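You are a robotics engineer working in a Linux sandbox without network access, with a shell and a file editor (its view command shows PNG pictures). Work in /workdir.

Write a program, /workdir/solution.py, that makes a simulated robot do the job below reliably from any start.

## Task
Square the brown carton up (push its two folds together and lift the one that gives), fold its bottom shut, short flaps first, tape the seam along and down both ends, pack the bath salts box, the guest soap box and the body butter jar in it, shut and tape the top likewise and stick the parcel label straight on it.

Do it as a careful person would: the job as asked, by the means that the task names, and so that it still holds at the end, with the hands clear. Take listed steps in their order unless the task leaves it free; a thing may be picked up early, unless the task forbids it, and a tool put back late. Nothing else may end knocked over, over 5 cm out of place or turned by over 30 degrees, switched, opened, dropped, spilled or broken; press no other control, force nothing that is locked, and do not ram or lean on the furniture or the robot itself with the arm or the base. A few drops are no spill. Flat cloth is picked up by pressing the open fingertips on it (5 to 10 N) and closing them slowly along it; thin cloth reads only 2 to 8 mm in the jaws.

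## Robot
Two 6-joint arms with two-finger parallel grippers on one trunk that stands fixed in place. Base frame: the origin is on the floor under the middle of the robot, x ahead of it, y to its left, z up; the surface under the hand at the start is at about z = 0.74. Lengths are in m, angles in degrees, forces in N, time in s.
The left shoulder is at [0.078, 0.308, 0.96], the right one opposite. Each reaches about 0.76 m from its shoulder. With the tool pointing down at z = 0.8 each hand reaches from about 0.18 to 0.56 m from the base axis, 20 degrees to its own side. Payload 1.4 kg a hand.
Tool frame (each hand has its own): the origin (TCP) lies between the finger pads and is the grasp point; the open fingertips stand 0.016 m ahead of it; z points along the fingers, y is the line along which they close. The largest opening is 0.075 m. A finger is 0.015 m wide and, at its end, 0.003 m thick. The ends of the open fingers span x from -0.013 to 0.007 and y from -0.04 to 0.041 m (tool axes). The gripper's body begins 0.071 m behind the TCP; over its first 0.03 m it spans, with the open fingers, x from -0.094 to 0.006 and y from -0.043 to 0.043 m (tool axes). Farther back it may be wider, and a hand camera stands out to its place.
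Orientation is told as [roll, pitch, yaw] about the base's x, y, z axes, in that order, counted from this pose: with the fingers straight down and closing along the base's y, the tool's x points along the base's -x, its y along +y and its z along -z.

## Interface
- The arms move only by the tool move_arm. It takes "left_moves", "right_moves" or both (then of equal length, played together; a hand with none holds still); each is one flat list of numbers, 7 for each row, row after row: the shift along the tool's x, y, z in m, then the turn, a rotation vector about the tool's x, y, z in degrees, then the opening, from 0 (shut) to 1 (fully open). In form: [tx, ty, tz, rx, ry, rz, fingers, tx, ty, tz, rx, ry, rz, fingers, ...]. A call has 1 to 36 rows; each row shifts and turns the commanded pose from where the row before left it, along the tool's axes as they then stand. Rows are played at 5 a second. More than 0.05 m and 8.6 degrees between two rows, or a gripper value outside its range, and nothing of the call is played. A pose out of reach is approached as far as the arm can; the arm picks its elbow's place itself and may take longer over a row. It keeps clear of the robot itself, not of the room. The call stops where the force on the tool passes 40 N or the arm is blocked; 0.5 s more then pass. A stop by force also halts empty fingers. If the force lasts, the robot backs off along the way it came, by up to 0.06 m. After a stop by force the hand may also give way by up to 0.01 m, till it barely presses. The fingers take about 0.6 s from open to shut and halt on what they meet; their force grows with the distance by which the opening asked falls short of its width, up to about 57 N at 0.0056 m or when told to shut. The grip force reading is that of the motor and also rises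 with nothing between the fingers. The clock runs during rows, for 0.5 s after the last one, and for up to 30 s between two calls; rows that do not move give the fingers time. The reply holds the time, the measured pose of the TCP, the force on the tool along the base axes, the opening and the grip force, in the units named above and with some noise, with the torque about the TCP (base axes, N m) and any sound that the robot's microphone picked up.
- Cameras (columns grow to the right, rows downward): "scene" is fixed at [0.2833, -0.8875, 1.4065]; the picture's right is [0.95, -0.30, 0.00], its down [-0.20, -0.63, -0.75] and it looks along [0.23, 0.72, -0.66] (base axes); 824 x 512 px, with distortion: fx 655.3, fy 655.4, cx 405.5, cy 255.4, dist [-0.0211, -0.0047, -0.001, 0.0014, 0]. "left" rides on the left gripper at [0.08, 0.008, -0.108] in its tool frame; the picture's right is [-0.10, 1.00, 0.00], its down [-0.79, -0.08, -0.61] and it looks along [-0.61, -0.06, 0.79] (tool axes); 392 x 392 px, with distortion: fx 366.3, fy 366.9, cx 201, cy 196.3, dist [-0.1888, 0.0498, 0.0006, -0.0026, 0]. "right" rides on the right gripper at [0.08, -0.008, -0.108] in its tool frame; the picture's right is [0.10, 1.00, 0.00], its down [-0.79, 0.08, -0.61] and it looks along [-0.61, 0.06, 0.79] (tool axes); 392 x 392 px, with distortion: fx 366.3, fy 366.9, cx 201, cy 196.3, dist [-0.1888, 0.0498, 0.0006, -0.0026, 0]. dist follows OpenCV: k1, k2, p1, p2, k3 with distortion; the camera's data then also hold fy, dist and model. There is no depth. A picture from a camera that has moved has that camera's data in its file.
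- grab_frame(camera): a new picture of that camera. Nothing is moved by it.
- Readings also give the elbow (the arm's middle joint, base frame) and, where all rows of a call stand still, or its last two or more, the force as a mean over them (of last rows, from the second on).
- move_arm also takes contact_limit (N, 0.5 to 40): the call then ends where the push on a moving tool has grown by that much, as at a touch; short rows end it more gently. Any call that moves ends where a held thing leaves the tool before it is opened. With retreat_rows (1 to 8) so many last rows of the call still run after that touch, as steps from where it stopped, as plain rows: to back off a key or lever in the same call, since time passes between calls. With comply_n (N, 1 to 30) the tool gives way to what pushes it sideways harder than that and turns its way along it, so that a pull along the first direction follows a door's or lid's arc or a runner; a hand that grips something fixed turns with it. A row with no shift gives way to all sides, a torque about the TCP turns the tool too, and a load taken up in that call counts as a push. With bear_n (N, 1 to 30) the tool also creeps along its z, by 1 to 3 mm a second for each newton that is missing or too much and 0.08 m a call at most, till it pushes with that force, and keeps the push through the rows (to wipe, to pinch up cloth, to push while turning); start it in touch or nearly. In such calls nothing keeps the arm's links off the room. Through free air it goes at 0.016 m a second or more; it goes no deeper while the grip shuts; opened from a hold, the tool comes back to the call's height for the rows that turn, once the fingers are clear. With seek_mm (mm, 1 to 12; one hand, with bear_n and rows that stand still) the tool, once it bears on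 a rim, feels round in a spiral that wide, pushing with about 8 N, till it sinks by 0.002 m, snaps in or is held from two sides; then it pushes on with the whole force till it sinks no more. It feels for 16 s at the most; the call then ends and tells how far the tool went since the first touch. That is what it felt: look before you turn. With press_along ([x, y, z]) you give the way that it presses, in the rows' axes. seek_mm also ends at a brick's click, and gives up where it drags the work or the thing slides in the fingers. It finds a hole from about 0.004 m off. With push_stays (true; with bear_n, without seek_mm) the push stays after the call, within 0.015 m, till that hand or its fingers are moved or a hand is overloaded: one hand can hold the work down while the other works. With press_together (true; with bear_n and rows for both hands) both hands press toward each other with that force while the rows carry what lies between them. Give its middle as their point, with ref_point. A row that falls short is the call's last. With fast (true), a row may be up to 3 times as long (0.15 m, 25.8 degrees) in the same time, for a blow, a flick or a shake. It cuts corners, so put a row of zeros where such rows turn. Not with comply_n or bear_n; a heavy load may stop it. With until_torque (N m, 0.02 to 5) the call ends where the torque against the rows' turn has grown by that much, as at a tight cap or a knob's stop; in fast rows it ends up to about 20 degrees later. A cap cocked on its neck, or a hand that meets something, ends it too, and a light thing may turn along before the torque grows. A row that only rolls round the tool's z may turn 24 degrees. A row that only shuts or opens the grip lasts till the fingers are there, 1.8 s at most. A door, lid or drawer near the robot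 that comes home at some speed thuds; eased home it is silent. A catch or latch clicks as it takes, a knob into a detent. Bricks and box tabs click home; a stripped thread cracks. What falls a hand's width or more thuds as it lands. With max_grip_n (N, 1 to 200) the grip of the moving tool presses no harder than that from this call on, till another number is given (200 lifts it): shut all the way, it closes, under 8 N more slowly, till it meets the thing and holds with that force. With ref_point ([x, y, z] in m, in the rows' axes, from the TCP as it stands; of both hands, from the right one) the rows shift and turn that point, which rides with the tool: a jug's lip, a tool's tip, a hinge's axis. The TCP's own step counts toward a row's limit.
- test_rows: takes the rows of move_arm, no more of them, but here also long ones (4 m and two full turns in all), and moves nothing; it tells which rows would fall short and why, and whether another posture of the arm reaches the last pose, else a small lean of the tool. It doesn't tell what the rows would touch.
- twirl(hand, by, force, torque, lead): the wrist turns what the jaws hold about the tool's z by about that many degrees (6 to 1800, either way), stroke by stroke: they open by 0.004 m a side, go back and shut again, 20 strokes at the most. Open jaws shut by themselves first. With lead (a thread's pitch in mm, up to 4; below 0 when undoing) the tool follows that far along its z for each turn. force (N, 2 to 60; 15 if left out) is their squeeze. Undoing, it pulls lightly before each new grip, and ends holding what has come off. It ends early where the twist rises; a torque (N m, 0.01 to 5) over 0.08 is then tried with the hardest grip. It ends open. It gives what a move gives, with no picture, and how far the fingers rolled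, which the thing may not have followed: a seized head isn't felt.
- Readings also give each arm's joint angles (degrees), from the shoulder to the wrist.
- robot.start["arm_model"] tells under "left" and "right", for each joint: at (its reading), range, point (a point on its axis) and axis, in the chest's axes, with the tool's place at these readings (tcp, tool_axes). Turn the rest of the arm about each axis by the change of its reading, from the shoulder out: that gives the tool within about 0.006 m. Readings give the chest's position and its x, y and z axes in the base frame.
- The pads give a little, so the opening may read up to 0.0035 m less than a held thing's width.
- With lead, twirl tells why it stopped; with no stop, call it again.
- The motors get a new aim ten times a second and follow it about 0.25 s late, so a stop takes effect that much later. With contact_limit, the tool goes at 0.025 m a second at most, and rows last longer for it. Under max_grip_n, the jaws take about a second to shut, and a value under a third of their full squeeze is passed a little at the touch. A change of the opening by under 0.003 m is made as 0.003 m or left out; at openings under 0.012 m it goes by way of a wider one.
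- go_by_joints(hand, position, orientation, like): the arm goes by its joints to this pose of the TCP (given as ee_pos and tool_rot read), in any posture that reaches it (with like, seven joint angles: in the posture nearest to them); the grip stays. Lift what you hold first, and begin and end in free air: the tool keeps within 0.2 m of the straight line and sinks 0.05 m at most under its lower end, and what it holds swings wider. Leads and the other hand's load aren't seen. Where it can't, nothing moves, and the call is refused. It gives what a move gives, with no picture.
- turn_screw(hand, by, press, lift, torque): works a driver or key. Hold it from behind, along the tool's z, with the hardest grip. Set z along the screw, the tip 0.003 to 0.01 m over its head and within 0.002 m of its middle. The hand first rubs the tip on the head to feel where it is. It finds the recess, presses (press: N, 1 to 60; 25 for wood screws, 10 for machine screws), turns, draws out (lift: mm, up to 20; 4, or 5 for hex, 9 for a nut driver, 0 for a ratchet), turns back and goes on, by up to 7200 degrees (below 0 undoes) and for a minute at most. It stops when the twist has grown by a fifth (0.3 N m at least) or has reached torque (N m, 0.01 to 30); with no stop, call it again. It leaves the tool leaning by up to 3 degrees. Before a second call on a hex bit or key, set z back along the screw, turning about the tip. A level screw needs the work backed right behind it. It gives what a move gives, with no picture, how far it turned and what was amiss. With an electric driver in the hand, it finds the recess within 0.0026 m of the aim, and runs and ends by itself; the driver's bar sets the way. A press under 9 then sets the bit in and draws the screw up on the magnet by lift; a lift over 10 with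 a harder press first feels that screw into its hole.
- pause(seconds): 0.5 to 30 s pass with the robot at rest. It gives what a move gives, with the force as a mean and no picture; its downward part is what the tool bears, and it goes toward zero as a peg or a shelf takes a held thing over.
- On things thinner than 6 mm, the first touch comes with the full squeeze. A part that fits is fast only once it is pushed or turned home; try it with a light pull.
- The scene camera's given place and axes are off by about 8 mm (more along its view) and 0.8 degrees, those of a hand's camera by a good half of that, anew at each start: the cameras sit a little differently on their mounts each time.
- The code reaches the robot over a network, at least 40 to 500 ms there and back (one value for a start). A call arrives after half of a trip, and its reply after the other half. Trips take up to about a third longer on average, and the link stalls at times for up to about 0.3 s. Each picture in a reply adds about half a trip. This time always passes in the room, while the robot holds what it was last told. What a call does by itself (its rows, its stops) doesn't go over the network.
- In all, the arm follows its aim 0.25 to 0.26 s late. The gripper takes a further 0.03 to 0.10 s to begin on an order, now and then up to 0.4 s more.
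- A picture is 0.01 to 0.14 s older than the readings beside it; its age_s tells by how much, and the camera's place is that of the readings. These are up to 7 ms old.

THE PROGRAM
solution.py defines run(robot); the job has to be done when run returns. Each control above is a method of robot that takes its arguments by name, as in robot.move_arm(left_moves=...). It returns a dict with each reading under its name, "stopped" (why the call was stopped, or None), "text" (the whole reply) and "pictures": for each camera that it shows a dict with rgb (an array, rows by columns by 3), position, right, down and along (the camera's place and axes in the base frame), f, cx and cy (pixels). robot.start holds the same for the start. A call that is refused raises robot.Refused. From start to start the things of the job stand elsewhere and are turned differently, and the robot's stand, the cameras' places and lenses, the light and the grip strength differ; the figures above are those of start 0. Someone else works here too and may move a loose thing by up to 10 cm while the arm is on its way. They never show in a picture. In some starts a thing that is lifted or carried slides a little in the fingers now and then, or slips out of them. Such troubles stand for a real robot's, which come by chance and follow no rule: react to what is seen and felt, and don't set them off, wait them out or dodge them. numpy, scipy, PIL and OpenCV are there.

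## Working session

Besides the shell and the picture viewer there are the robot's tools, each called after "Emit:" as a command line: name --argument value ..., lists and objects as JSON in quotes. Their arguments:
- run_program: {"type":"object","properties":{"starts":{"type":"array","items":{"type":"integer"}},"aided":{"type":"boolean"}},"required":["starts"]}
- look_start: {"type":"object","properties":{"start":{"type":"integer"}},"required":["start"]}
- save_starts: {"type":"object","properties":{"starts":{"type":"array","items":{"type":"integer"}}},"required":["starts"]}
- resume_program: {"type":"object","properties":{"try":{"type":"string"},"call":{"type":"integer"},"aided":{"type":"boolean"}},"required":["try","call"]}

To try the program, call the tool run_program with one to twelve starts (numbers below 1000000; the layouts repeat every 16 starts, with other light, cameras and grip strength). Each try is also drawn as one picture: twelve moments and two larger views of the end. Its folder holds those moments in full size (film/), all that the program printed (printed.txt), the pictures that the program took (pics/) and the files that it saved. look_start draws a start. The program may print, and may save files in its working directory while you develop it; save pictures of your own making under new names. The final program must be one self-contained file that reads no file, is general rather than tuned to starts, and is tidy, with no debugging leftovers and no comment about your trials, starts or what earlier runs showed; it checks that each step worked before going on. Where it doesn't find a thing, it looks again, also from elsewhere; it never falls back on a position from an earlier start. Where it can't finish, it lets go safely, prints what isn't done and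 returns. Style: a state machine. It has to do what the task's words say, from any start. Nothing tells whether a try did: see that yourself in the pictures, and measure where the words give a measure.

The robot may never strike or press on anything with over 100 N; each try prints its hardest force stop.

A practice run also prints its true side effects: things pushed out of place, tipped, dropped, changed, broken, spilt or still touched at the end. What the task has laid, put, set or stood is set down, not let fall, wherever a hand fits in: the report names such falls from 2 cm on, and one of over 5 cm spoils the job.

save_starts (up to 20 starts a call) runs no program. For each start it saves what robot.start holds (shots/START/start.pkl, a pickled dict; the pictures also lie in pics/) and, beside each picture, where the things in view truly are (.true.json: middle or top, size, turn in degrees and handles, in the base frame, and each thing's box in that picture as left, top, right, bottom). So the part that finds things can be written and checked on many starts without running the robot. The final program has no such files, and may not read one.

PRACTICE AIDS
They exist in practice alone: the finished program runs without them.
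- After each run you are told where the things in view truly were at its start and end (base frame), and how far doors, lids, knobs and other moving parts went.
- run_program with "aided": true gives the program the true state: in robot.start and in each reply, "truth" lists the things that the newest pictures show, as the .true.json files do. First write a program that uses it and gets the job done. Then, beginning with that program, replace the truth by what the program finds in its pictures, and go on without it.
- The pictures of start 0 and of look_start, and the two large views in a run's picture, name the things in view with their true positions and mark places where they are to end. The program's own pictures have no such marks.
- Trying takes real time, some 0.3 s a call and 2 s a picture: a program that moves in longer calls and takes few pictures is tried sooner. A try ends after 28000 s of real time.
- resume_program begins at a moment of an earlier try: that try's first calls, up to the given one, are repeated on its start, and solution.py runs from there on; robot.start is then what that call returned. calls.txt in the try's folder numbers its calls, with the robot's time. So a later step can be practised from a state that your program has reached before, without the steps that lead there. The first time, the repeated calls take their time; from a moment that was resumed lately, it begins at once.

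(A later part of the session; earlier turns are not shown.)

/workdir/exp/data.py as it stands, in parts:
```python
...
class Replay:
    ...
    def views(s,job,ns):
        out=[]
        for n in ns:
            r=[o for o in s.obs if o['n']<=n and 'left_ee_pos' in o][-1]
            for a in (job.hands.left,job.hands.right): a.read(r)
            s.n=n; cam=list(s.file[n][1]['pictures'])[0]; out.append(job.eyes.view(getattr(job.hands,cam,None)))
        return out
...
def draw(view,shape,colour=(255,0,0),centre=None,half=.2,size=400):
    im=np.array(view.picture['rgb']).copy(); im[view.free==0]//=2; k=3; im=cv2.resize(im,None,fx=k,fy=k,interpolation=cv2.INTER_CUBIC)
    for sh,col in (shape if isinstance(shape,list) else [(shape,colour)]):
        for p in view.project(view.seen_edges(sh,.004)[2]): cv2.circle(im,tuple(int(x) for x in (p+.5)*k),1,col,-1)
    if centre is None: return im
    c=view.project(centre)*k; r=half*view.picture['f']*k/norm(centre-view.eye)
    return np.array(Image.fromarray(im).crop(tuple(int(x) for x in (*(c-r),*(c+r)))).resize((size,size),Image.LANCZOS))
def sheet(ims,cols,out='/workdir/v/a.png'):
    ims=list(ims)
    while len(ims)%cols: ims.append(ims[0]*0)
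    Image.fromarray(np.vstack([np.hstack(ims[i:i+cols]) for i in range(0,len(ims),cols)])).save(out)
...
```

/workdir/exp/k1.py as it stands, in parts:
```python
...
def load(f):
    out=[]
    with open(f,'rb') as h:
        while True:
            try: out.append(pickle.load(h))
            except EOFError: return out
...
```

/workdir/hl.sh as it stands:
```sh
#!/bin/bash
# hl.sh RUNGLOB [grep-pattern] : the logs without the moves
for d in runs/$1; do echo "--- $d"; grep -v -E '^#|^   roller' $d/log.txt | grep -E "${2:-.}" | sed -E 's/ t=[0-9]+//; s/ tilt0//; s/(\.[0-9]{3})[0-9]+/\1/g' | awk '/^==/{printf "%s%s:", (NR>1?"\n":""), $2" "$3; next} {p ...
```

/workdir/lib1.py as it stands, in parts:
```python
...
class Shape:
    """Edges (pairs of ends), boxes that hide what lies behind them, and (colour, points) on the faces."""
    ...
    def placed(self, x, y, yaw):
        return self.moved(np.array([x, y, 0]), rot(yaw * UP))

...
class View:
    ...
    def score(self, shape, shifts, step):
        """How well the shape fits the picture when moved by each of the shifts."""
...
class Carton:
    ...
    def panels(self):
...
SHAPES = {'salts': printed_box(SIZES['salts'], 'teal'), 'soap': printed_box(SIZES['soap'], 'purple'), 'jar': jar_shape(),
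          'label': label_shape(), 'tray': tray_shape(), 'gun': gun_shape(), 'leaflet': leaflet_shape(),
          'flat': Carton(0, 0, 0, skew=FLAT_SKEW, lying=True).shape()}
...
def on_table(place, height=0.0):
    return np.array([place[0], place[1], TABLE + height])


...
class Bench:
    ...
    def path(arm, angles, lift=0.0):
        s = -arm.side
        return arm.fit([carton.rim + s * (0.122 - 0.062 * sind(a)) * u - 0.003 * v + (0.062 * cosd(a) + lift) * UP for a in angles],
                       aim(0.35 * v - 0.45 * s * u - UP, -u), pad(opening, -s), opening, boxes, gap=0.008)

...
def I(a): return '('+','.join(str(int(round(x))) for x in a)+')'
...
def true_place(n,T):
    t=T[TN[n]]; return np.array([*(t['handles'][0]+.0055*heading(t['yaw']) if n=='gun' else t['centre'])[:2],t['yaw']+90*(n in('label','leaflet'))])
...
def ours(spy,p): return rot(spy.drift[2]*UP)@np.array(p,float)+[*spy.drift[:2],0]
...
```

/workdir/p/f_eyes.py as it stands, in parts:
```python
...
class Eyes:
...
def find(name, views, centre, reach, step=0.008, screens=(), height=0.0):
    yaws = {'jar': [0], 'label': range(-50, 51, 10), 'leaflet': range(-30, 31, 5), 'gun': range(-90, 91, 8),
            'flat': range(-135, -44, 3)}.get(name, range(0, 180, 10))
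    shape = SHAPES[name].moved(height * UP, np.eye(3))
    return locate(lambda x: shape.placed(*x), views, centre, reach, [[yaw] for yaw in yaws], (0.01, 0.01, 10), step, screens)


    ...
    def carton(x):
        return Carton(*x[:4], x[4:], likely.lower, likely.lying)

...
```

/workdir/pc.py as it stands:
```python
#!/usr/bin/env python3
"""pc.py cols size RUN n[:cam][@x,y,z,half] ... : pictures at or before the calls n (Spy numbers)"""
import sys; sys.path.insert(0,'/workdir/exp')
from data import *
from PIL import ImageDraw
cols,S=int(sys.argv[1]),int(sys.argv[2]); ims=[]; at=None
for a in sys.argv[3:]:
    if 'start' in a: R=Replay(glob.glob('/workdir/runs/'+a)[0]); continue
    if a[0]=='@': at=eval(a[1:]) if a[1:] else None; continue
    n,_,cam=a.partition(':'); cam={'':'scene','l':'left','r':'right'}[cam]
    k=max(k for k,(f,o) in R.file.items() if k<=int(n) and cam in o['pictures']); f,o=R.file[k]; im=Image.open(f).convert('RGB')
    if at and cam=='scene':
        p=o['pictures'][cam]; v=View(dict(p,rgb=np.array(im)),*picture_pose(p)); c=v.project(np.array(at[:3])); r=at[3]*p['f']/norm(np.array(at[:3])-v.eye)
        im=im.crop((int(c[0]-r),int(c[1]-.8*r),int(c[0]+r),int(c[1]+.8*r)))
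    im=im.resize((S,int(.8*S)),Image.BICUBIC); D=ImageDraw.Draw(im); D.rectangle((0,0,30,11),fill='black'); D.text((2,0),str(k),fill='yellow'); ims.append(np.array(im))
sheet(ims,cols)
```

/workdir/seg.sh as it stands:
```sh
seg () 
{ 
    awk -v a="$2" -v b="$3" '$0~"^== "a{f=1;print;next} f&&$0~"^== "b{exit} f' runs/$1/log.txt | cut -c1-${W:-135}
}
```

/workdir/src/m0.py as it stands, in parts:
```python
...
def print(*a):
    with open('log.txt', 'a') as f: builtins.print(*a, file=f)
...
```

View /workdir/v/a.png

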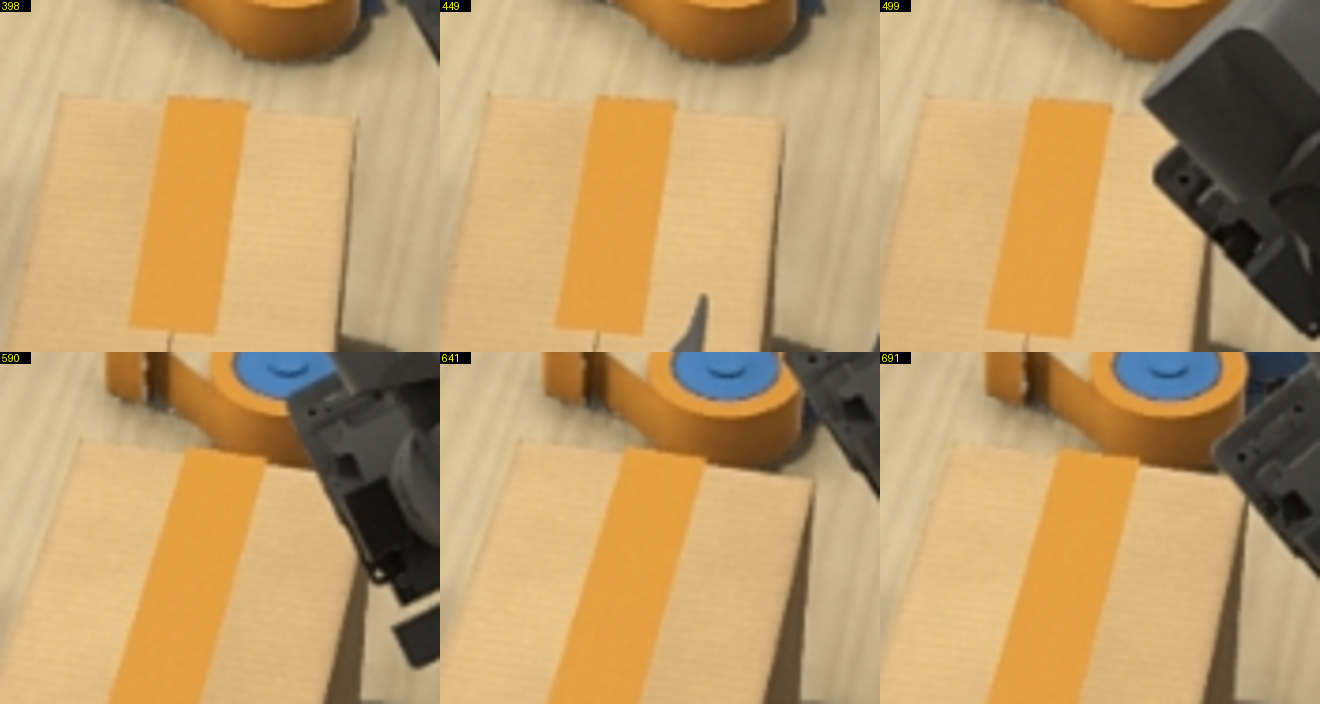

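```bash
cd /workdir && ls runs/101_start2/pics | grep png | tr '\n' ' ' | tail -c 900; echo; sed -n 1,40p exp/data.py
```

```text
ng 341_right.png 342_left.png 348_scene.png 349_left.png 368_scene.png 369_right.png 370_left.png 373_scene.png 374_right.png 380_scene.png 381_right.png 392_scene.png 393_right.png 399_scene.png 400_right.png 439_scene.png 440_right.png 441_left.png 444_scene.png 445_right.png 451_scene.png 452_right.png 491_scene.png 492_right.png 493_left.png 496_scene.png 497_right.png 503_scene.png 504_right.png 542_scene.png 543_right.png 544_left.png 551_scene.png 552_left.png 553_right.png 562_scene.png 563_right.png 564_left.png 571_scene.png 572_left.png 573_right.png 582_scene.png 583_right.png 584_left.png 587_scene.png 588_right.png 594_scene.png 595_right.png 634_scene.png 635_right.png 636_left.png 639_scene.png 640_right.png 646_scene.png 647_right.png 686_scene.png 687_right.png 688_left.png 691_scene.png 692_right.png 698_scene.png 699_right.png 737_scene.png 738_right.png 739_left.png 
"""views at the marks that follow a look"""
import sys,glob,os,json; sys.path.insert(0,'/workdir'); sys.path.insert(0,'/workdir/exp')
from lib1 import *
import lib1
from PIL import Image
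def stream(f):
    out=[]
    with open(f,'rb') as h:
        while True:
            try: out.append(pickle.load(h))
            except EOFError: return out
class Replay:
    def __init__(s,d):
        s.d=d; s.obs=stream(d+'/obs.pkl'); g=[o for o in s.obs if o['call']=='grab_frame']
        fs=sorted(glob.glob(d+'/pics/*.png'),key=lambda f:int(os.path.basename(f).split('_')[0]))[-len(g):]
        s.file={o['n']:(f,o) for f,o in zip(fs,g)}
        s.start=dict(next(o for o in s.obs if 'left_ee_pos' in o),pictures={c:dict(position=[0,0,0],right=[1,0,0],down=[0,1,0],along=[0,0,1]) for c in('scene','left','right')})
    def grab_frame(s,camera):
        f,o=s.file[s.n]; assert f.endswith(camera+'.png'),(f,camera)
        return dict(pictures={camera:dict(o['pictures'][camera],rgb=np.array(Image.open(f).convert('RGB')))})
    def job(s,mark):
        M=pickle.load(open(mark,'rb')); job=Job(s); thaw(job,M['state']); s.truth=M['truth']; return job
    def views(s,job,ns):
        out=[]
        for n in ns:
            r=[o for o in s.obs if o['n']<=n and 'left_ee_pos' in o][-1]
            for a in (job.hands.left,job.hands.right): a.read(r)
            s.n=n; cam=list(s.file[n][1]['pictures'])[0]; out.append(job.eyes.view(getattr(job.hands,cam,None)))
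        return out
def looks(pattern):
    for d in sorted(glob.glob('/workdir/runs/'+pattern)):
        if not os.path.exists(d+'/looks.pkl'): continue
        R=Replay(d); marks=sorted((pickle.load(open(m,'rb'))['n'],m) for m in glob.glob(d+'/mark_*.pkl'))
        for L in stream(d+'/looks.pkl'):
            if L['tag']=='gun': continue
            job=R.job(min(marks,key=lambda m:abs(m[0]-L['n']))[1]); C=Carton(0,0,0); c=L['carton']; C=Carton(*c['place'][:2],c['yaw'],c['skew'],[90]*4 if min(c['flaps'])>84 else c['flaps'],c['lower'],c['lying'])
            ns=[n for n in sorted(R.file) if n<=L['n']][-3:]; job.bench.places=L['places']
            yield os.path.basename(d),L['tag'],job,C,R.views(job,ns)
def draw(view,shape,colour=(255,0,0),centre=None,half=.2,size=400):
    im=np.array(view.picture['rgb']).copy(); im[view.free==0]//=2; k=3; im=cv2.resize(im,None,fx=k,fy=k,interpolation=cv2.INTER_CUBIC)
```

```bash
cd /workdir && python3 -W ignore -c "
import sys; sys.path.insert(0,'exp')
from data import *
R=Replay('runs/101_start2'); g=[o for o in R.obs if o['call']=='grab_frame']; print(len(g),len(glob.glob('runs/101_start2/pics/*.png')))
for k in list(R.file)[-6:]+list(R.file)[:5]: print(k,os.path.basename(R.file[k][0]),list(R.file[k][1]['pictures']))
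print(R.obs[-1]['n'],R.obs[-1]['call'])
"; tail -5 runs/101_start2/calls.txt; ls runs/101_start2/pics | head -8
```

```text
152 155
647 692_right.png ['right']
653 698_scene.png ['scene']
654 699_right.png ['right']
691 737_scene.png ['scene']
692 738_right.png ['right']
693 739_left.png ['left']
4 005_scene.png ['scene']
5 006_right.png ['right']
6 007_left.png ['left']
9 011_left.png ['left']
12 014_left.png ['left']
693 grab_frame
689 1378.6 s move_arm
690 1379.9 s pause
691 1380.3 s grab_frame
692 1380.8 s grab_frame
693 1381.3 s grab_frame
000_left.json
000_left.png
000_right.json
000_right.png
000_scene.json
000_scene.png
005_scene.json
005_scene.png
```

```bash
cd /workdir && python3 -c "
import json,glob
for s in range(0,22):
    for f in glob.glob(f'shots/{s}/pics/*scene.json')[:1]:
        d=json.load(open(f)); print(s,[round(x,2) for x in d['position']],[round(x,2) for x in d['along']])
"; ls shots | tr '\n' ' '; python3 -W ignore pc.py 3 440 101_start2 398 399:r 400:l 691 692:r 693:l
```

```text
0 [0.28, -0.89, 1.41] [0.23, 0.72, -0.66]
1 [0.47, -0.78, 1.57] [0.05, 0.56, -0.82]
2 [0.33, 0.8, 1.92] [0.11, -0.63, -0.77]
3 [0.06, 0.44, 1.66] [0.29, -0.45, -0.84]
4 [0.07, 0.42, 1.67] [0.28, -0.42, -0.86]
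5 [0.14, -0.89, 1.82] [0.28, 0.54, -0.79]
6 [0.03, -0.89, 1.77] [0.28, 0.57, -0.77]
7 [0.26, -0.76, 1.45] [0.15, 0.67, -0.73]
8 [0.23, -0.7, 1.53] [0.29, 0.53, -0.8]
9 [-0.12, -0.65, 1.45] [0.56, 0.48, -0.67]
10 [0.15, -0.55, 1.61] [0.35, 0.4, -0.85]
11 [0.15, 0.53, 1.62] [0.25, -0.52, -0.82]
12 [-0.29, 0.54, 1.84] [0.53, -0.47, -0.71]
13 [0.22, -0.89, 1.41] [0.37, 0.65, -0.66]
14 [0.02, 0.48, 1.57] [0.45, -0.63, -0.63]
15 [0.22, -0.83, 1.37] [0.32, 0.7, -0.63]
0 1 10 11 12 13 14 15 2 3 4 5 6 7 8 9 
```

View /workdir/v/a.png

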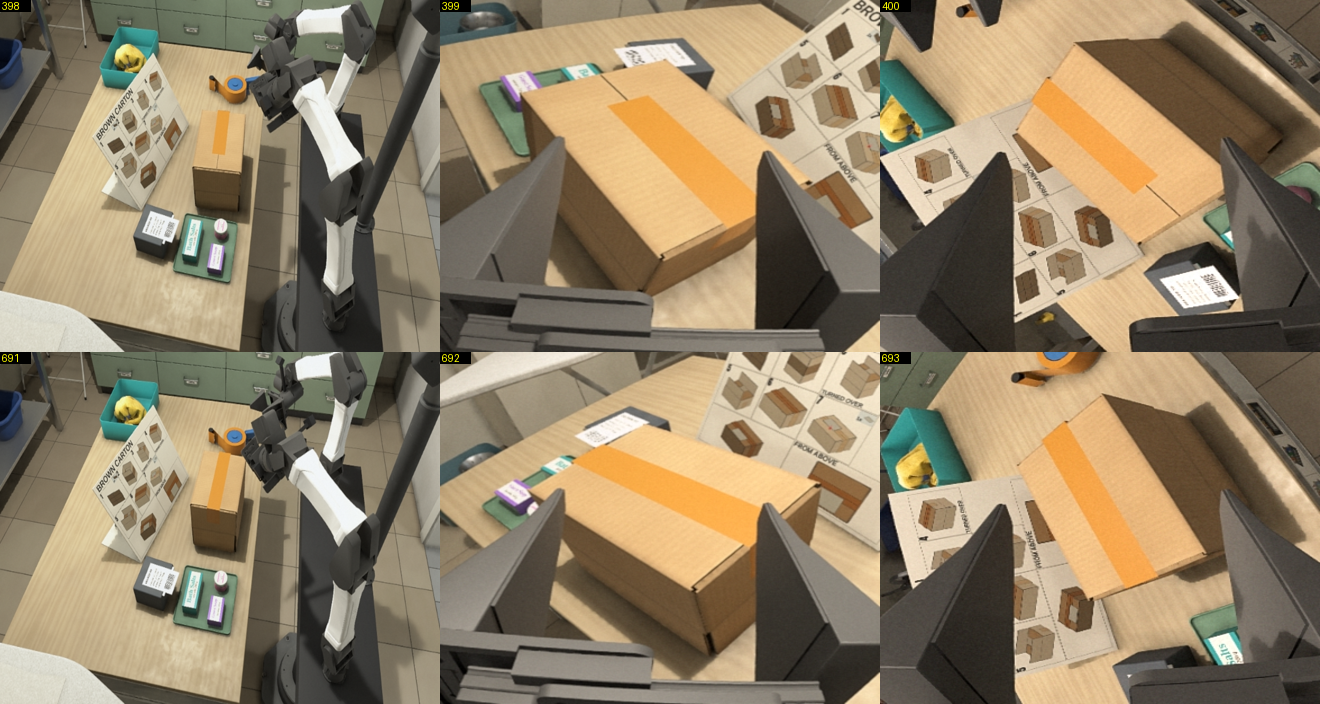

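```bash
cd /workdir && W=230 ./hl.sh "101_start13" | sed -E 's/CONFIRM (legs|lie|up)[^;]*; ?//g; s/SEE gun[^;]*;//; s/CONFIRM gun[^;]*;//'
```

```text
--- runs/101_start13
survey 0: RES gun(10,6,1) salts(3,9,1) soap(2,7,1) jar(4,7,0) label(3,11,1) tray(1,8,0) leaflet@(762,-383,9) [ 0.002 -0.001  1.026];
square 82: gap 0.005; gap 0.007;
judge 102: CARTON lie(561,-311,-77,85)(2,3,1,2) 332 0.72 miss(-2,4,1,-1);
stand 107: grasp [ 0 12 -1] (5,8,15,22,30,40,48,58,65,72,78,75,75) 58; 
judge 128: CARTON legs(479,-264,-90,84)(0,-1,1,1) 502 0.71 miss(-1,0,0,-1)(0,-1,0,1);
short_flaps 134: 
judge 146: CARTON legs(486,-264,-93,90)(-4,62,0,58) 613 0.69 miss(0,0,-1,1)(-2,-1,1,0);
far_flap 152: lean 20; PRINT far_flap: the long flap is not between the fingers;
recover 175:
judge 179: CARTON legs(477,-264,-91,88)(0,87,11,67) 608 0.71 miss(0,0,0,1)(1,-1,-1,-1);
far_flap 185: lean 20; PRINT far_flap: a pose was out of reach;
recover 197:
judge 201: CARTON legs(478,-264,-91,90)(-3,80,12,75) 517 0.64 miss(1,0,1,0)(-2,0,0,-1);
far_flap 207: lean 20; 
judge 238: CARTON legs(499,-262,-89,89)(0,88,44,85) 494 0.64 miss(-1,-1,0,1)(1,-1,-1,0);
near_flap 244: 
judge 265: CARTON legs(493,-260,-90,90)(44,86,38,85) 438 0.7 miss(-1,1,0,0)(-1,0,0,-2);
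tape 271:   gunwidth 0.021;
tape 290:   gunwidth 0.021; fork -5.839e-06;
judge 336: DOUBT legs(494,-259,-90,91)(90,90,90,90) 141 0.52; CARTON legs(494,-259,-89,91)(90,90,90,90) 148 0.51 miss(-2,1,1,0)(0,0,0,0); DOUBT legs(494,-259,-90,91)(90,90,90,90) 192 0.56; CARTON legs(495,-258,-90,91)(90,90,90,90)
spin 348: 
judge 362: DOUBT legs(508,-315,-14,91)(90,90,90,90) 268 0.57; CARTON legs(508,-315,-14,91)(90,90,90,90) 268 0.57 miss(-1,1,-2,1)(0,0,0,0); TAPED False True False;
spin 368: 
judge 382: DOUBT legs(519,-307,-97,91)(93,92,71,92) 222 0.51; CARTON legs(519,-307,-97,91)(93,92,71,92) 222 0.51 miss(1,2,-1,0)(3,2,-19,2); DOUBT legs(517,-308,-96,90)(86,88,69,88) 197 0.52; CARTON legs(517,-308,-96,90)(86,88,69,8
shift 400: gap -0.002;
judge 418: DOUBT legs(497,-261,-95,91)(89,92,71,92) 176 0.44; CARTON legs(497,-261,-95,91)(89,92,71,92) 176 0.44 miss(2,0,-1,1)(0,2,-19,2); DOUBT legs(495,-261,-93,91)(89,92,69,92) 204 0.5; CARTON legs(496,-262,-94,91)(88,92,71,92
recover 437:
judge 437: DOUBT legs(495,-260,-94,89)(89,92,67,92) 224 0.49; CARTON legs(495,-260,-94,89)(89,92,67,92) 224 0.49 miss(0,2,0,-1)(-1,2,-23,2); DOUBT legs(496,-260,-94,91)(87,92,71,92) 198 0.48; CARTON legs(496,-260,-94,91)(87,92,71,
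tape 455:   gunwidth 0.021; fork -0.000;
judge 500: DOUBT legs(498,-260,-92,92)(90,90,90,90) 206 0.49; CARTON legs(498,-259,-93,91)(90,90,90,90) 231 0.51 miss(0,1,-1,1)(0,0,0,0); DOUBT legs(498,-258,-91,90)(90,90,90,90) 189 0.46; CARTON legs(498,-258,-92,90)(90,90,90,90)
turn_over 512: gap -0.001;
judge 533: CARTON up(460,-281,-91,90)(0,-1,1,0) 501 0.7 miss(1,2,0,1)(0,-1,0,0);
pack 539: SEE jar (-2,-2,1) [0.67 0.81] miss(-2,-2,0); rooms jar (-4,1,7,6,-1,-7,-13,-18,-26,-14,-2,8,5,-7,-19) (5,5,89) direct 14; CONFIRM jar (8,3,0) [0.94 0.94] miss(6,1,0); width 0.048;
judge 561: CARTON up(458,-284,-92,90)(0,0,2,0) 579 0.71 miss(0,0,-1,1)(0,0,1,0); IN salts(-287,99,23)t0 soap(-322,0,19)t0 jar(47,-33,27)t0;
pack 567: SEE soap (-1,0,0) [0.81 0.88] miss(-1,-1,-1); rooms soap (-3,1,7,6,-1,-8,-13,-19,-26,-15,-2,8,7,0,-12) (-5,5,-92) direct 9; CONFIRM soap (2,33,0) [0.49 0.56] miss(1,32,0); width 0.05;
judge 589: CARTON up(455,-281,-91,90)(-1,-1,1,1) 525 0.73 miss(-1,1,-1,1)(1,-1,-1,1); IN salts(-284,106,23)t0 soap(-40,-35,22)t0 jar(47,-33,27)t0;
pack 595: SEE salts (0,0,0) [0.95 0.95] miss(0,0,-1); rooms salts (-47,-43,-37,-30,-22,-13,-5,3,9,3,-10,-25,-37,-50,-61) (14,-14,-90) direct -250; relay salts (455,-26,105) -35 10; CONFIRM salts (0,8,-4) [0.43 0.57] miss(0,8,-5); 
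judge 617: CARTON up(454,-282,-91,90)(-1,-1,0,1) 525 0.72 miss(-2,0,-1,1)(1,-1,-1,1); IN salts(-254,1,23)t0 soap(-40,-35,22)t0 jar(47,-33,27)t0;
pack 623: SEE salts (6,-2,-4) [0.48 0.68] miss(5,0,-4); SEE salts (6,-3,-5) [0.47 0.68] miss(4,-1,-5); SEE salts (2,1,-2) [0.5  0.68] miss(1,4,-2); SEE salts (10,-28,-1) [0.56 0.64] miss(8,-26,-1); rooms salts (-47,-43,-37,-30,-22
recover 656:
judge 658: CARTON up(456,-283,-90,90)(-1,0,1,1) 572 0.75 miss(0,-1,0,1)(0,0,0,1); IN salts(-254,1,23)t0 soap(-40,-35,22)t0 jar(47,-33,27)t0;
pack 664: SEE salts (7,-33,0) [0.61 0.89] miss(0,-1,0); rooms salts (-47,-43,-37,-30,-22,-13,-5,3,9,3,-11,-25,-38,-50,-61) (14,-14,-89) direct 14; CONFIRM salts (11,-30,0) [0.89 1.  ] miss(11,-31,0); PRINT pack: the salts has been
recover 678: HALT;
```

```bash
cd /workdir && grep -n -E "^(== |SEE|CONFIRM)" runs/101_start13/log.txt | tail -16 | cut -c1-110; cat p/d_vision.py
```

```text
481:== pack 595 t=1420
484:SEE salts (0,0,0) [0.95 0.95] miss(0,0,-1) tilt0
490:CONFIRM salts (0,8,-4) [0.43 0.57] miss(0,8,-5) tilt0
500:== judge 617 t=1458
505:== pack 623 t=1468
508:SEE salts (6,-2,-4) [0.48 0.68] miss(5,0,-4) tilt0
511:SEE salts (6,-3,-5) [0.47 0.68] miss(4,-1,-5) tilt0
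514:SEE salts (2,1,-2) [0.5  0.68] miss(1,4,-2) tilt0
517:SEE salts (10,-28,-1) [0.56 0.64] miss(8,-26,-1) tilt0
523:CONFIRM salts (-15,57,1) [0.71 0.77] miss(-6,32,0) tilt0
525:== recover 656 t=1509
528:== judge 658 t=1514
533:== pack 664 t=1521
536:SEE salts (7,-33,0) [0.61 0.89] miss(0,-1,0) tilt0
541:CONFIRM salts (11,-30,0) [0.89 1.  ] miss(11,-31,0) tilt0
543:== recover 678 t=1539
# ---------------------------------------------------------------- fitting shapes to pictures

COLOURS = {  # hue and its spread, range of saturation, range of value
    'white': (0, 180, 0, 0.17, 0.62, 1),
    'paper': (0, 180, 0, 0.24, 0.45, 1),
    'dark': (0, 180, 0, 1, 0, 0.42),
    'teal': (180, 17, 0.28, 1, 0.2, 1),
    'purple': (274, 24, 0.2, 1, 0.2, 1),
    'pink': (340, 35, 0.14, 1, 0.12, 1),
    'green': (121, 41, 0.09, 0.45, 0.15, 0.85),
    'blue': (218, 20, 0.25, 1, 0.2, 1),
}


class Shape:
    """Edges (pairs of ends), boxes that hide what lies behind them, and (colour, points) on the faces."""

    def __init__(self, edges=(), solids=(), spots=()):
        self.edges, self.solids, self.spots = np.reshape(edges, (-1, 2, 3)), list(solids), list(spots)

    def __add__(self, other):
        return Shape(np.concatenate([self.edges, other.edges]), self.solids + other.solids, self.spots + other.spots)

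    def moved(self, p, R):
        return Shape(self.edges @ R.T + p, [Box(p + R @ b.centre, R @ b.axes, b.half) for b in self.solids],
                     [(colour, points @ R.T + p) for colour, points in self.spots])

    def placed(self, x, y, yaw):
        return self.moved(np.array([x, y, 0]), rot(yaw * UP))

    def samples(self, spacing):
        """For points along the edges: which edge, and how far along it."""
        lengths = np.linalg.norm(self.edges[:, 1] - self.edges[:, 0], axis=1)
        counts = np.ceil(lengths / spacing).astype(int)
        which = np.repeat(np.arange(len(counts)), counts)
        return which, (np.arange(len(which)) - np.repeat(np.cumsum(counts) - counts, counts) + 0.5) / counts[which]

    def points(self, which, shares):
        return self.edges[which, 0] + shares[:, None] * (self.edges[which, 1] - self.edges[which, 0])

    def hides(self, eye, points):
        hidden = np.zeros(len(points), bool)
        for box in self.solids:
            start, rays = (eye - box.centre) @ box.axes, (points - eye) @ box.axes + 1e-9
            crossings = (np.array([-1, 1])[:, None, None] * np.maximum(box.half - 0.0008, 2e-4) - start) / rays
            enters, leaves = crossings.min(0).max(1), crossings.max(0).min(1)
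            hidden |= (enters < leaves) & (enters < 0.998) & (leaves > 0)
        return hidden


class View:
    def __init__(self, picture, eye, axes):
        self.picture, self.eye, self.axes = picture, eye, axes
        self.rgb = cv2.GaussianBlur(np.asarray(picture['rgb'], np.float32), (0, 0), 0.7)
        self.tone = np.sqrt(self.rgb + 10)
        self.free = np.zeros(self.rgb.shape[:2], np.uint8)
        self.free[3:-3, 3:-3] = 1
        self.maps = {}

    def project(self, points, pose=None):
        eye, axes = pose or (self.eye, self.axes)
        local, lens = (points - eye) @ axes, self.picture
        x, y = (local[..., i] / np.maximum(local[..., 2], 1e-3) for i in (0, 1))
        k1, k2, p1, p2 = lens['dist'][:4]
        r2 = np.minimum(x * x + y * y, 1.2)
        k = 1 + k1 * r2 + k2 * r2 * r2
        return np.stack([lens['cx'] + lens['f'] * (x * k + 2 * p1 * x * y + p2 * (r2 + 2 * x * x)),
                         lens['cy'] + lens['fy'] * (y * k + 2 * p2 * x * y + p1 * (r2 + 2 * y * y))], -1)

    def cover(self, points, radius):
        """Leave out the part of the picture that this convex piece of the robot takes up."""
        points = np.concatenate([points + share * (points[:, None] - points) for share in (0, 0.25, 0.5)]).reshape(-1, 3)
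        local = (points - self.eye) @ self.axes
        ahead = (local[:, 2] > 0.025) & (np.abs(local[:, :2]).max(1) < 1.3 * local[:, 2])
        if ahead.any():
            ring = np.array([heading(a) for a in range(0, 360, 45)]) @ self.axes.T
            pixels = self.project((points[ahead, None] + radius * ring).reshape(-1, 3))
            cv2.fillConvexPoly(self.free, cv2.convexHull(pixels.astype(np.int32)), 0)

    def lookup(self, image, pixels):
        columns, rows = (np.clip(pixels[..., i] + 0.5, 0, image.shape[1 - i] - 1).astype(int) for i in (0, 1))
        return image[rows, columns]

    def evidence(self, kind, blur):
        """A colour's map, or for 'edge' one whose complex values hold twice the gradient's angle."""
        if (kind, blur) not in self.maps:
            if kind == 'edge':
                gx, gy = (cv2.Sobel(self.tone, cv2.CV_32F, *order) / 8 for order in ((1, 0), (0, 1)))
                image = np.dstack([(gx * gx - gy * gy).sum(2), 2 * (gx * gy).sum(2)])
                image /= np.linalg.norm(image, axis=2, keepdims=True) + 0.1
                image *= self.free[..., None]
                image = cv2.GaussianBlur(image, (0, 0), blur) - cv2.GaussianBlur(image, (0, 0), 4 * blur)
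                image = (image[..., 0] + 1j * image[..., 1]) * math.hypot(1, blur / 1.2)
            else:
                hue, spread, palest, fullest, darkest, lightest = COLOURS[kind]
                h, s, v = cv2.split(cv2.cvtColor(np.minimum(self.rgb / 255, 1), cv2.COLOR_RGB2HSV))
                image = (np.abs(wrap(h - hue)) <= spread) & (palest <= s) & (s <= fullest) & (darkest <= v) & (v <= lightest)
                image = cv2.GaussianBlur(image.astype(np.float32), (0, 0), blur) - 0.35
            self.maps[kind, blur] = image * self.free
        return self.maps[kind, blur]

    def redness(self, points, shape):
        """The log of red over blue at each point; not a number where it does not show."""
        pixels = self.project(points)
        red, _, blue = self.lookup(cv2.GaussianBlur(self.rgb, (0, 0), 1), pixels).T + 4
        return np.where((self.lookup(self.free, pixels) > 0) & ~shape.hides(self.eye, points), np.log(red / blue), np.nan)

    def seen_edges(self, shape, spacing):
        which, shares = shape.samples(spacing)
        keep = ~shape.hides(self.eye, shape.points(which, shares))
        which, shares = which[keep], shares[keep]
        points = shape.points(which, shares)
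        along = self.project(shape.points(which, shares + 0.01)) - self.project(points)
        return which, shares, points, along / (np.linalg.norm(along, axis=1, keepdims=True) + 1e-9)

    def score(self, shape, shifts, step):
        """How well the shape fits the picture when moved by each of the shifts."""
        _, _, points, along = self.seen_edges(shape, max(2 * step, 0.008))
        blur = max(1, round(0.5 * step * self.picture['f'] / norm(shape.edges.mean((0, 1)) - self.eye)))
        found = self.lookup(self.evidence('edge', blur), self.project(points + shifts[:, None]))
        total = -(found @ (along[:, 0] - 1j * along[:, 1]) ** 2).real * max(2 * step, 0.008) / 0.01
        for colour, spots in shape.spots:
            spots = spots[~shape.hides(self.eye, spots)]
            found = self.lookup(self.evidence(colour, blur), self.project(spots + shifts[:, None]))
            total += found.sum(1) * (0.6 if colour in ('white', 'dark') else 2)
        return total

    def colours(self, shape):
        """For each of the shape's spots that shows: whether it has its colour."""
        found = [self.lookup(self.evidence(colour, 1), self.project(spots[~shape.hides(self.eye, spots)]))
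                 for colour, spots in shape.spots]
        return [value > 0 for values in found for value in values if value]

    def profiles(self, pixels, along, offsets):
        """The tone across an edge at each of its pixels, as a mean over a short stretch of it."""
        lines = pixels[:, None] + offsets[:, None] * (along[:, ::-1] * [1, -1])[:, None]
        return np.mean([cv2.remap(self.tone, (lines + k * along[:, None]).astype(np.float32), None, cv2.INTER_LINEAR)
                        for k in (-4, -2, 0, 2, 4)], 0)

    def support(self, shape):
        """What speaks for the shape's edges, less what speaks against them."""
        _, _, pixels, along = self.free_edges(shape, 0.008)
        if not len(pixels):
            return 0.0
        profile = self.profiles(pixels, along, np.arange(-2, 3.0))
        return (np.minimum(np.linalg.norm(profile[:, 2:] - profile[:, :-2], axis=-1).max(1), 2) / 2 - 0.4).sum()

    def free_edges(self, shape, spacing):
        which, shares, points, along = self.seen_edges(shape, spacing)
        pixels = self.project(points)
        keep = self.lookup(self.free, pixels) > 0
        return which[keep], shares[keep], pixels[keep], along[keep]

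    def match(self, shape, reach):
        """The picture's edge next to each visible point of the shape's edges, sought `reach` pixels across it."""
        which, shares, pixels, along = self.free_edges(shape, 0.005)
        across, offsets = along[:, ::-1] * [1, -1], np.arange(-reach - 1.25, reach + 1.3, 0.25)
        if not len(pixels):
            return which, shares, pixels, across, np.zeros(0, bool)
        profile = self.profiles(pixels, along, offsets)
        slope, offsets = np.linalg.norm(profile[:, 8:] - profile[:, :-8], axis=-1), offsets[5:-5]
        peaks = slope[:, 1:-1] * (slope[:, 1:-1] >= np.maximum(slope[:, 2:], slope[:, :-2]))
        best = (np.sqrt(peaks) * np.exp(-0.5 * (offsets / reach) ** 2)).argmax(1)
        return which, shares, pixels + offsets[best, None] * across, across, peaks[np.arange(len(best)), best] > 0.45


def grid(reach, step, depth=0):
    steps = np.arange(-round(reach / step), round(reach / step) + 1) * step
    return np.array([(x, y, z) for x in steps for y in steps for z in (steps if depth else [0])])


def near(likely, errors):
    return lambda x: (x - likely) / errors


def adjust(model, x, prior, matches, tolerances):
    """Change x so that the edges of model(x) = (shape, views' poses) fall on their matches and prior(x) stays small."""
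    def misses(x):
        shape, poses = model(x)
        return np.concatenate([((view.project(shape.points(which, shares), pose) - pixels) * across)[strong].sum(1)
                               for (view, (which, shares, pixels, across, strong)), pose in zip(matches, poses)]
                              + [prior(x)])

    trust = np.concatenate([np.full(m[4].sum(), 30 / max(m[4].sum(), 60)) for _, m in matches])
    miss, change = misses(x), np.zeros(len(x))
    slopes = np.column_stack([(misses(x + step) - miss) / 1e-5 for step in 1e-5 * np.eye(len(x))])
    for tolerance in tolerances:
        weights = np.ones(len(miss))
        weights[:len(trust)] = trust / (1 + ((miss + slopes @ change)[:len(trust)] / tolerance) ** 2)
        change = -np.linalg.solve(slopes.T * weights @ slopes, slopes.T * weights @ miss)
    return x + change


def refine(model, x, prior, views, reaches=(5, 3, 2, 2)):
    """Match and adjust in turn. Gives x and the share of the edges that fit."""
    for reach in (*reaches, 0):
        shape, poses = model(x)
        for view, pose in zip(views, poses):
            view.eye, view.axes = pose
        matches = [(view, view.match(shape, reach or 1.5)) for view in views]
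        if reach:
            x = adjust(model, x, prior, matches, [reach, reach / 2, reach / 3, reach / 3])
    strong = np.concatenate([match[4] for _, match in matches])
    return x, strong.sum() / max(len(strong), 0.3 * len(shape.samples(0.005)[0]))


def search(make, views, centre, reach, others, step):
    """Places (x, y and one of `others`) of the shape make(place) round the centre, with their scores, best first."""
    shifts, found = grid(reach, step), []
    for other in others:
        shape = make(np.array([*centre[:2], *other], float))
        scores = sum(view.score(shape, shifts, step) for view in views)
        for _ in range(3):
            best = scores.argmax()
            found.append((scores[best], np.array([*(centre[:2] + shifts[best, :2]), *other], float)))
            scores[np.linalg.norm(shifts - shifts[best], axis=1) < 3.5 * step] = -np.inf
    return sorted(found, key=lambda pair: -pair[0])


def locate(make, views, centre, reach, others, errors, step=0.008, screens=()):
    """The best place of a shape, and the share of its edges and of its colours that the pictures show there."""
    poses, results, extra = [(view.eye, view.axes) for view in views], [], Shape(solids=screens)
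    for _, place in search(make, views, centre, reach, others, step)[:4]:
        place, share = refine(lambda x: (make(x) + extra, poses), place, near(place, errors), views)
        results.append((sum(view.score(make(place) + extra, np.zeros((1, 3)), 0.003)[0] for view in views), place, share))
    _, place, share = max(results, key=lambda result: result[0])
    colours = [right for view in views for right in view.colours(make(place) + extra)]
    return place, share, np.mean(colours) if colours else float(not make(place).spots)
```

```bash
cd /workdir && sed -n 40,80p exp/data.py; sed -n 533,545p runs/101_start13/log.txt | cut -c1-150;  python3 -W ignore pc.py 4 330 101_start13 @0.455,-0.03,0.76,0.12 627 628:l 629:r 655 656:r 668 676 677:r
```

```text
    im=np.array(view.picture['rgb']).copy(); im[view.free==0]//=2; k=3; im=cv2.resize(im,None,fx=k,fy=k,interpolation=cv2.INTER_CUBIC)
    for sh,col in (shape if isinstance(shape,list) else [(shape,colour)]):
        for p in view.project(view.seen_edges(sh,.004)[2]): cv2.circle(im,tuple(int(x) for x in (p+.5)*k),1,col,-1)
    if centre is None: return im
    c=view.project(centre)*k; r=half*view.picture['f']*k/norm(centre-view.eye)
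    return np.array(Image.fromarray(im).crop(tuple(int(x) for x in (*(c-r),*(c+r)))).resize((size,size),Image.LANCZOS))
def sheet(ims,cols,out='/workdir/v/a.png'):
    ims=list(ims)
    while len(ims)%cols: ims.append(ims[0]*0)
    Image.fromarray(np.vstack([np.hstack(ims[i:i+cols]) for i in range(0,len(ims),cols)])).save(out)
def judged(pattern,states=None):
    """(run, state, job, views) at each mark that follows a judge"""
    for d in sorted(glob.glob('/workdir/runs/'+pattern)):
        R=Replay(d); ms=sorted(glob.glob(d+'/mark_*-*.pkl'))
        for a,m in zip(ms,ms[1:]):
            name=m.split('-')[-1][:-4]; n=int(m.split('mark_')[-1][:4])
            if a.endswith('judge.pkl') and (not states or name in states):
                job=R.job(m); yield os.path.basename(d),n,name,job,R.views(job,[k for k in sorted(R.file) if k<=n][-3:])
== pack 664 t=1521
#665 L(433,59,991)e(0,0,4)f(2,0,2)w75 up(456,-282,-90,89)(-2,0,1,0) t90 z792 
#666 R(455,-139,1005)e(-1,-5,3)f(-1,-1,1)w75 up(456,-282,-90,89)(-2,0,1,0) t90 z792 
SEE salts (7,-33,0) [0.61 0.89] miss(0,-1,0) tilt0
rooms salts (-47,-43,-37,-30,-22,-13,-5,3,9,3,-11,-25,-38,-50,-61) (14,-14,-89) direct 14
#671 L(361,378,1016)e(-3,-3,7)f(1,0,-1)w75 up(456,-282,-90,89)(-2,0,1,0) t90 z792 
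#672 R(457,-36,797)e(0,-5,2)f(-1,-1,1)w75 up(456,-282,-90,89)(-2,0,1,0) t90 z792 
#674 R(456,-31,794)e(-1,-1,-1)f(-4,-5,1)w75 up(456,-282,-90,89)(-2,0,1,0) t90 z792 
CONFIRM salts (11,-30,0) [0.89 1.  ] miss(11,-31,0) tilt0
PRINT pack: the salts has been moved
== recover 678 t=1539
HALT
```

View /workdir/v/a.png

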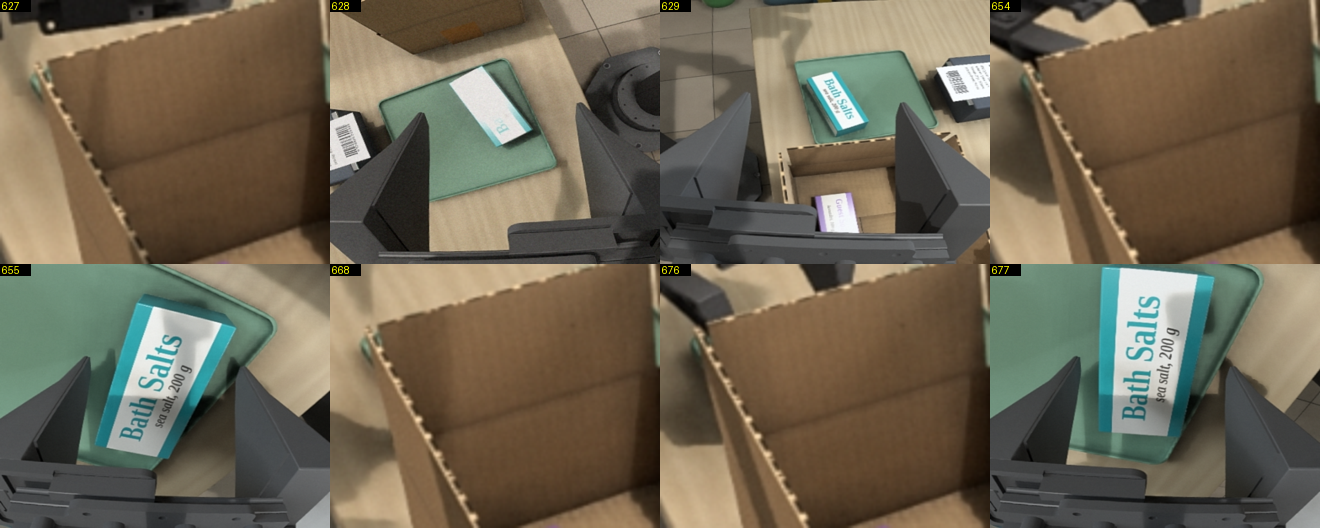

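```bash
cd /workdir && cat > exp/sa.py <<'EOF'
from data import *
R=Replay('/workdir/runs/101_start13'); ims=[]
for mark,ns in (('0664-pack',[676,677]),('0664-pack',[668,669,670]),('0623-pack',[654,655]),('0623-pack',[627,628,629])):
    job=R.job(f'/workdir/runs/101_start13/mark_{mark}.pkl'); V=R.views(job,ns); b=job.bench
    R.drift=job.hands.robot.drift
    t=true_place('salts',R.truth); t=np.array([*ours(R,[*t[:2],0])[:2],t[2]+R.drift[2]])
    p,*q=find('salts',V,t,.11,screens=b.carton.panels()); print(I((p-t)*[1000,1000,1]),q)
    ex=Shape(solids=b.carton.panels())
    for v in V[1:]:
        print('  ',[round(v.score(SHAPES['salts'].placed(*x)+ex,np.zeros((1,3)),.003)[0],1) for x in (t,p)])
        ims.append(draw(v,[(SHAPES['salts'].placed(*t)+ex,(0,255,0)),(SHAPES['salts'].placed(*p)+ex,(255,0,0))],centre=on_table(t,.04),half=.11,size=420))
sheet(ims,3)
EOF
cd exp && python3 -W ignore sa.py
```

```text
(11,-31,180) [np.float64(0.8695652173913043), np.float64(1.0)]
   [np.float64(15.1), np.float64(37.8)]
(-1,-1,178) [np.float64(0.6666666666666666), np.float64(0.8928571428571429)]
   [np.float64(11.9), np.float64(24.5)]
   [np.float64(39.9), np.float64(30.8)]
(-7,34,180) [np.float64(0.75), np.float64(0.8095238095238095)]
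   [np.float64(31.4), np.float64(33.5)]
(2,0,179) [np.float64(0.6460674157303371), np.float64(0.7857142857142857)]
   [np.float64(11.3), np.float64(6.1)]
   [np.float64(32.3), np.float64(39.2)]
```

View /workdir/v/a.png

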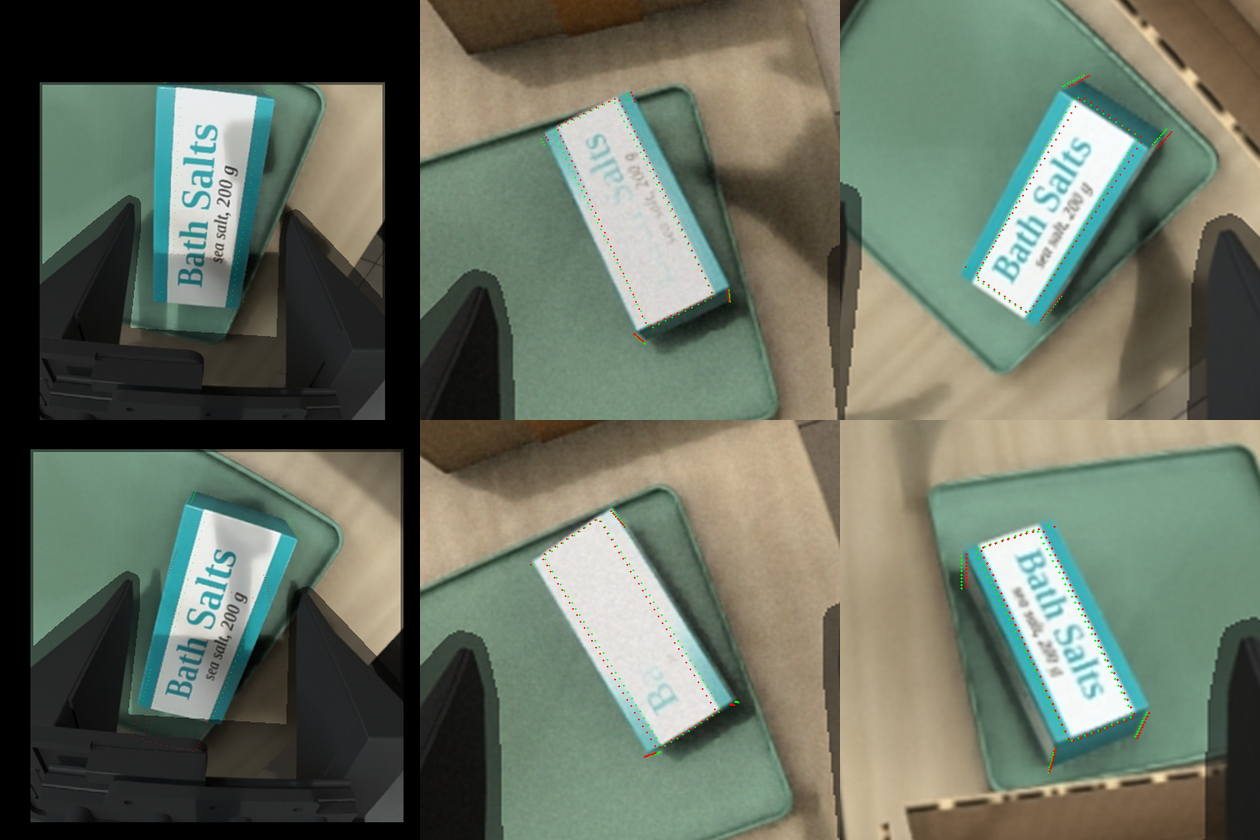

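```bash
cd /workdir && source seg.sh && W=150 seg 101_start13 far_flap judge | cut -c1-150; sed -n '/== far_flap 185/,/== recover 197/p' runs/101_start13/log.txt | tail -5 | cut -c1-200;  sed -n '/== far_flap 207/,/== judge 238/p' runs/101_start13/log.txt | sed -n 7,14p | cut -c1-130
```

```text
== far_flap 152 t=299
lean 20
#153 R(362,-383,1009)e(-2,-1,1)f(0,0,2)w75 legs(485,-264,-92,88)(-1,63,-1,58) t90 z876 
#154 L(474,-166,1030)e(-1,-3,3)f(2,-2,2)w0 legs(485,-264,-92,88)(-1,63,-1,58) t90 z876 
#156 L(472,-161,1020)e(-3,2,-7)f(10,-9,5)w0 legs(485,-264,-92,88)(-1,63,-1,58) t90 z876 
CONFIRM legs(485,-263,-93,90)(-3,63,0,57) 208 202 0.75 miss(0,0,-1,1)(-2,0,1,-1)
#160 L(476,-198,930)e(3,1,7)f(-8,8,0)w0 legs(485,-264,-92,88)(-1,63,-1,88) t90 z876 
#162 L(476,-201,925)e(2,-2,2)f(-6,6,1)w0 legs(485,-264,-92,88)(-1,63,-1,92) t90 z876 
#163 R(570,-334,1032)e(1,2,2)f(-1,-1,2)w75 legs(485,-264,-92,88)(-1,63,-1,93) t90 z876 
#165 R(569,-336,1030)e(0,0,1)f(0,0,2)w75 legs(485,-264,-92,88)(-1,63,-1,93) t90 z876 
#166 R(574,-338,936)e(-8,-1,1)f(-1,1,5)w75 legs(491,-265,-91,88)(-1,92,-1,94) t90 z876 
#167 R(586,-338,932)e(13,-1,11)f(4,0,11)w34 legs(494,-264,-92,88)(-1,90,5,94) t90 z876 
#168 R(585,-337,938)e(9,-1,14)f(1,1,7)w34 legs(493,-263,-92,88)(-1,92,30,94) t90 z876 
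#169 L(482,-120,1037)e(3,0,-7)f(1,-1,-2)w0 legs(493,-263,-92,88)(-1,92,30,82) t90 z876 
#170 L(537,-124,967)e(3,1,-5)f(6,-3,-1)w38 legs(493,-263,-92,88)(-1,92,30,82) t90 z876 
#172 L(533,-125,971)e(-1,0,-2)f(7,-4,-2)w38 legs(493,-263,-92,88)(-1,92,30,82) t90 z876 
#173 L(543,-171,974)e(2,3,9)f(-9,15,2)w38 legs(496,-275,-98,88)(-1,92,31,82) t90 z876 
#174 L(540,-176,973)e(-1,-1,9)f(-7,6,0)w0 legs(495,-267,-95,88)(-1,92,31,82) t90 z876 
PRINT far_flap: the long flap is not between the fingers
== recover 175 t=348
#176 L(541,-175,973)e(0,0,0)f(-6,5,1)w0 legs(495,-267,-95,88)(-1,92,31,82) t90 z876 
#177 L(538,-136,1056)e(4,0,-4)f(0,-1,-4)w0 legs(495,-267,-95,88)(-1,92,31,82) t90 z876 
#178 R(584,-343,940)e(1,2,1)f(0,-2,7)w49 legs(491,-267,-94,88)(-1,97,23,78) t90 z876 
#179 R(556,-333,1056)e(5,6,-15)f(0,-1,-3)w48 legs(476,-264,-91,87)(-1,88,12,68) t90 z876 
#193 L(465,-198,929)e(2,1,6)f(2,-2,5)w0 legs(478,-266,-92,90)(-1,82,11,89) t90 z876 
#195 L(464,-200,923)e(1,-1,0)f(4,-5,4)w0 legs(478,-266,-92,90)(-1,82,11,96) t90 z876 
#196 R(366,-409,1053)e(-193,-69,24)f(0,0,-3)w74 legs(477,-266,-92,90)(-1,82,11,96) t90 z876 right hand out of reach, approached as far as the arm can: row 2 (row 2: joint 4 at its end (1 is at the sho
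PRINT far_flap: a pose was out of reach
== recover 197 t=391
#215 L(468,-193,943)e(3,6,20)f(-8,9,-3)w0 legs(477,-265,-92,90)(-1,80,11,76) t90 z876 
#217 L(468,-203,929)e(2,-3,6)f(-1,2,3)w0 legs(479,-270,-92,91)(-1,73,11,88) t90 z876 
#218 R(555,-339,1030)e(-8,-4,0)f(-6,0,-2)w74 legs(479,-270,-92,91)(-1,73,11,88) t90 z876 
#220 R(562,-334,1029)e(-1,0,0)f(-11,0,-5)w74 legs(479,-270,-92,91)(-1,73,11,89) t90 z876 
#221 R(575,-333,937)e(-2,2,2)f(-1,0,4)w74 legs(480,-270,-92,91)(-1,92,11,89) t90 z876 
#222 R(583,-332,932)e(15,2,10)f(0,-1,8)w3 legs(499,-266,-91,88)(-1,88,24,89) t90 z876 
#223 R(581,-333,930)e(11,1,6)f(2,1,5)w3 legs(500,-266,-91,88)(-1,89,51,89) t90 z876 
#224 L(477,-131,1049)e(8,-7,0)f(-2,0,-3)w0 legs(500,-266,-91,88)(-1,89,51,86) t90 z876 
```

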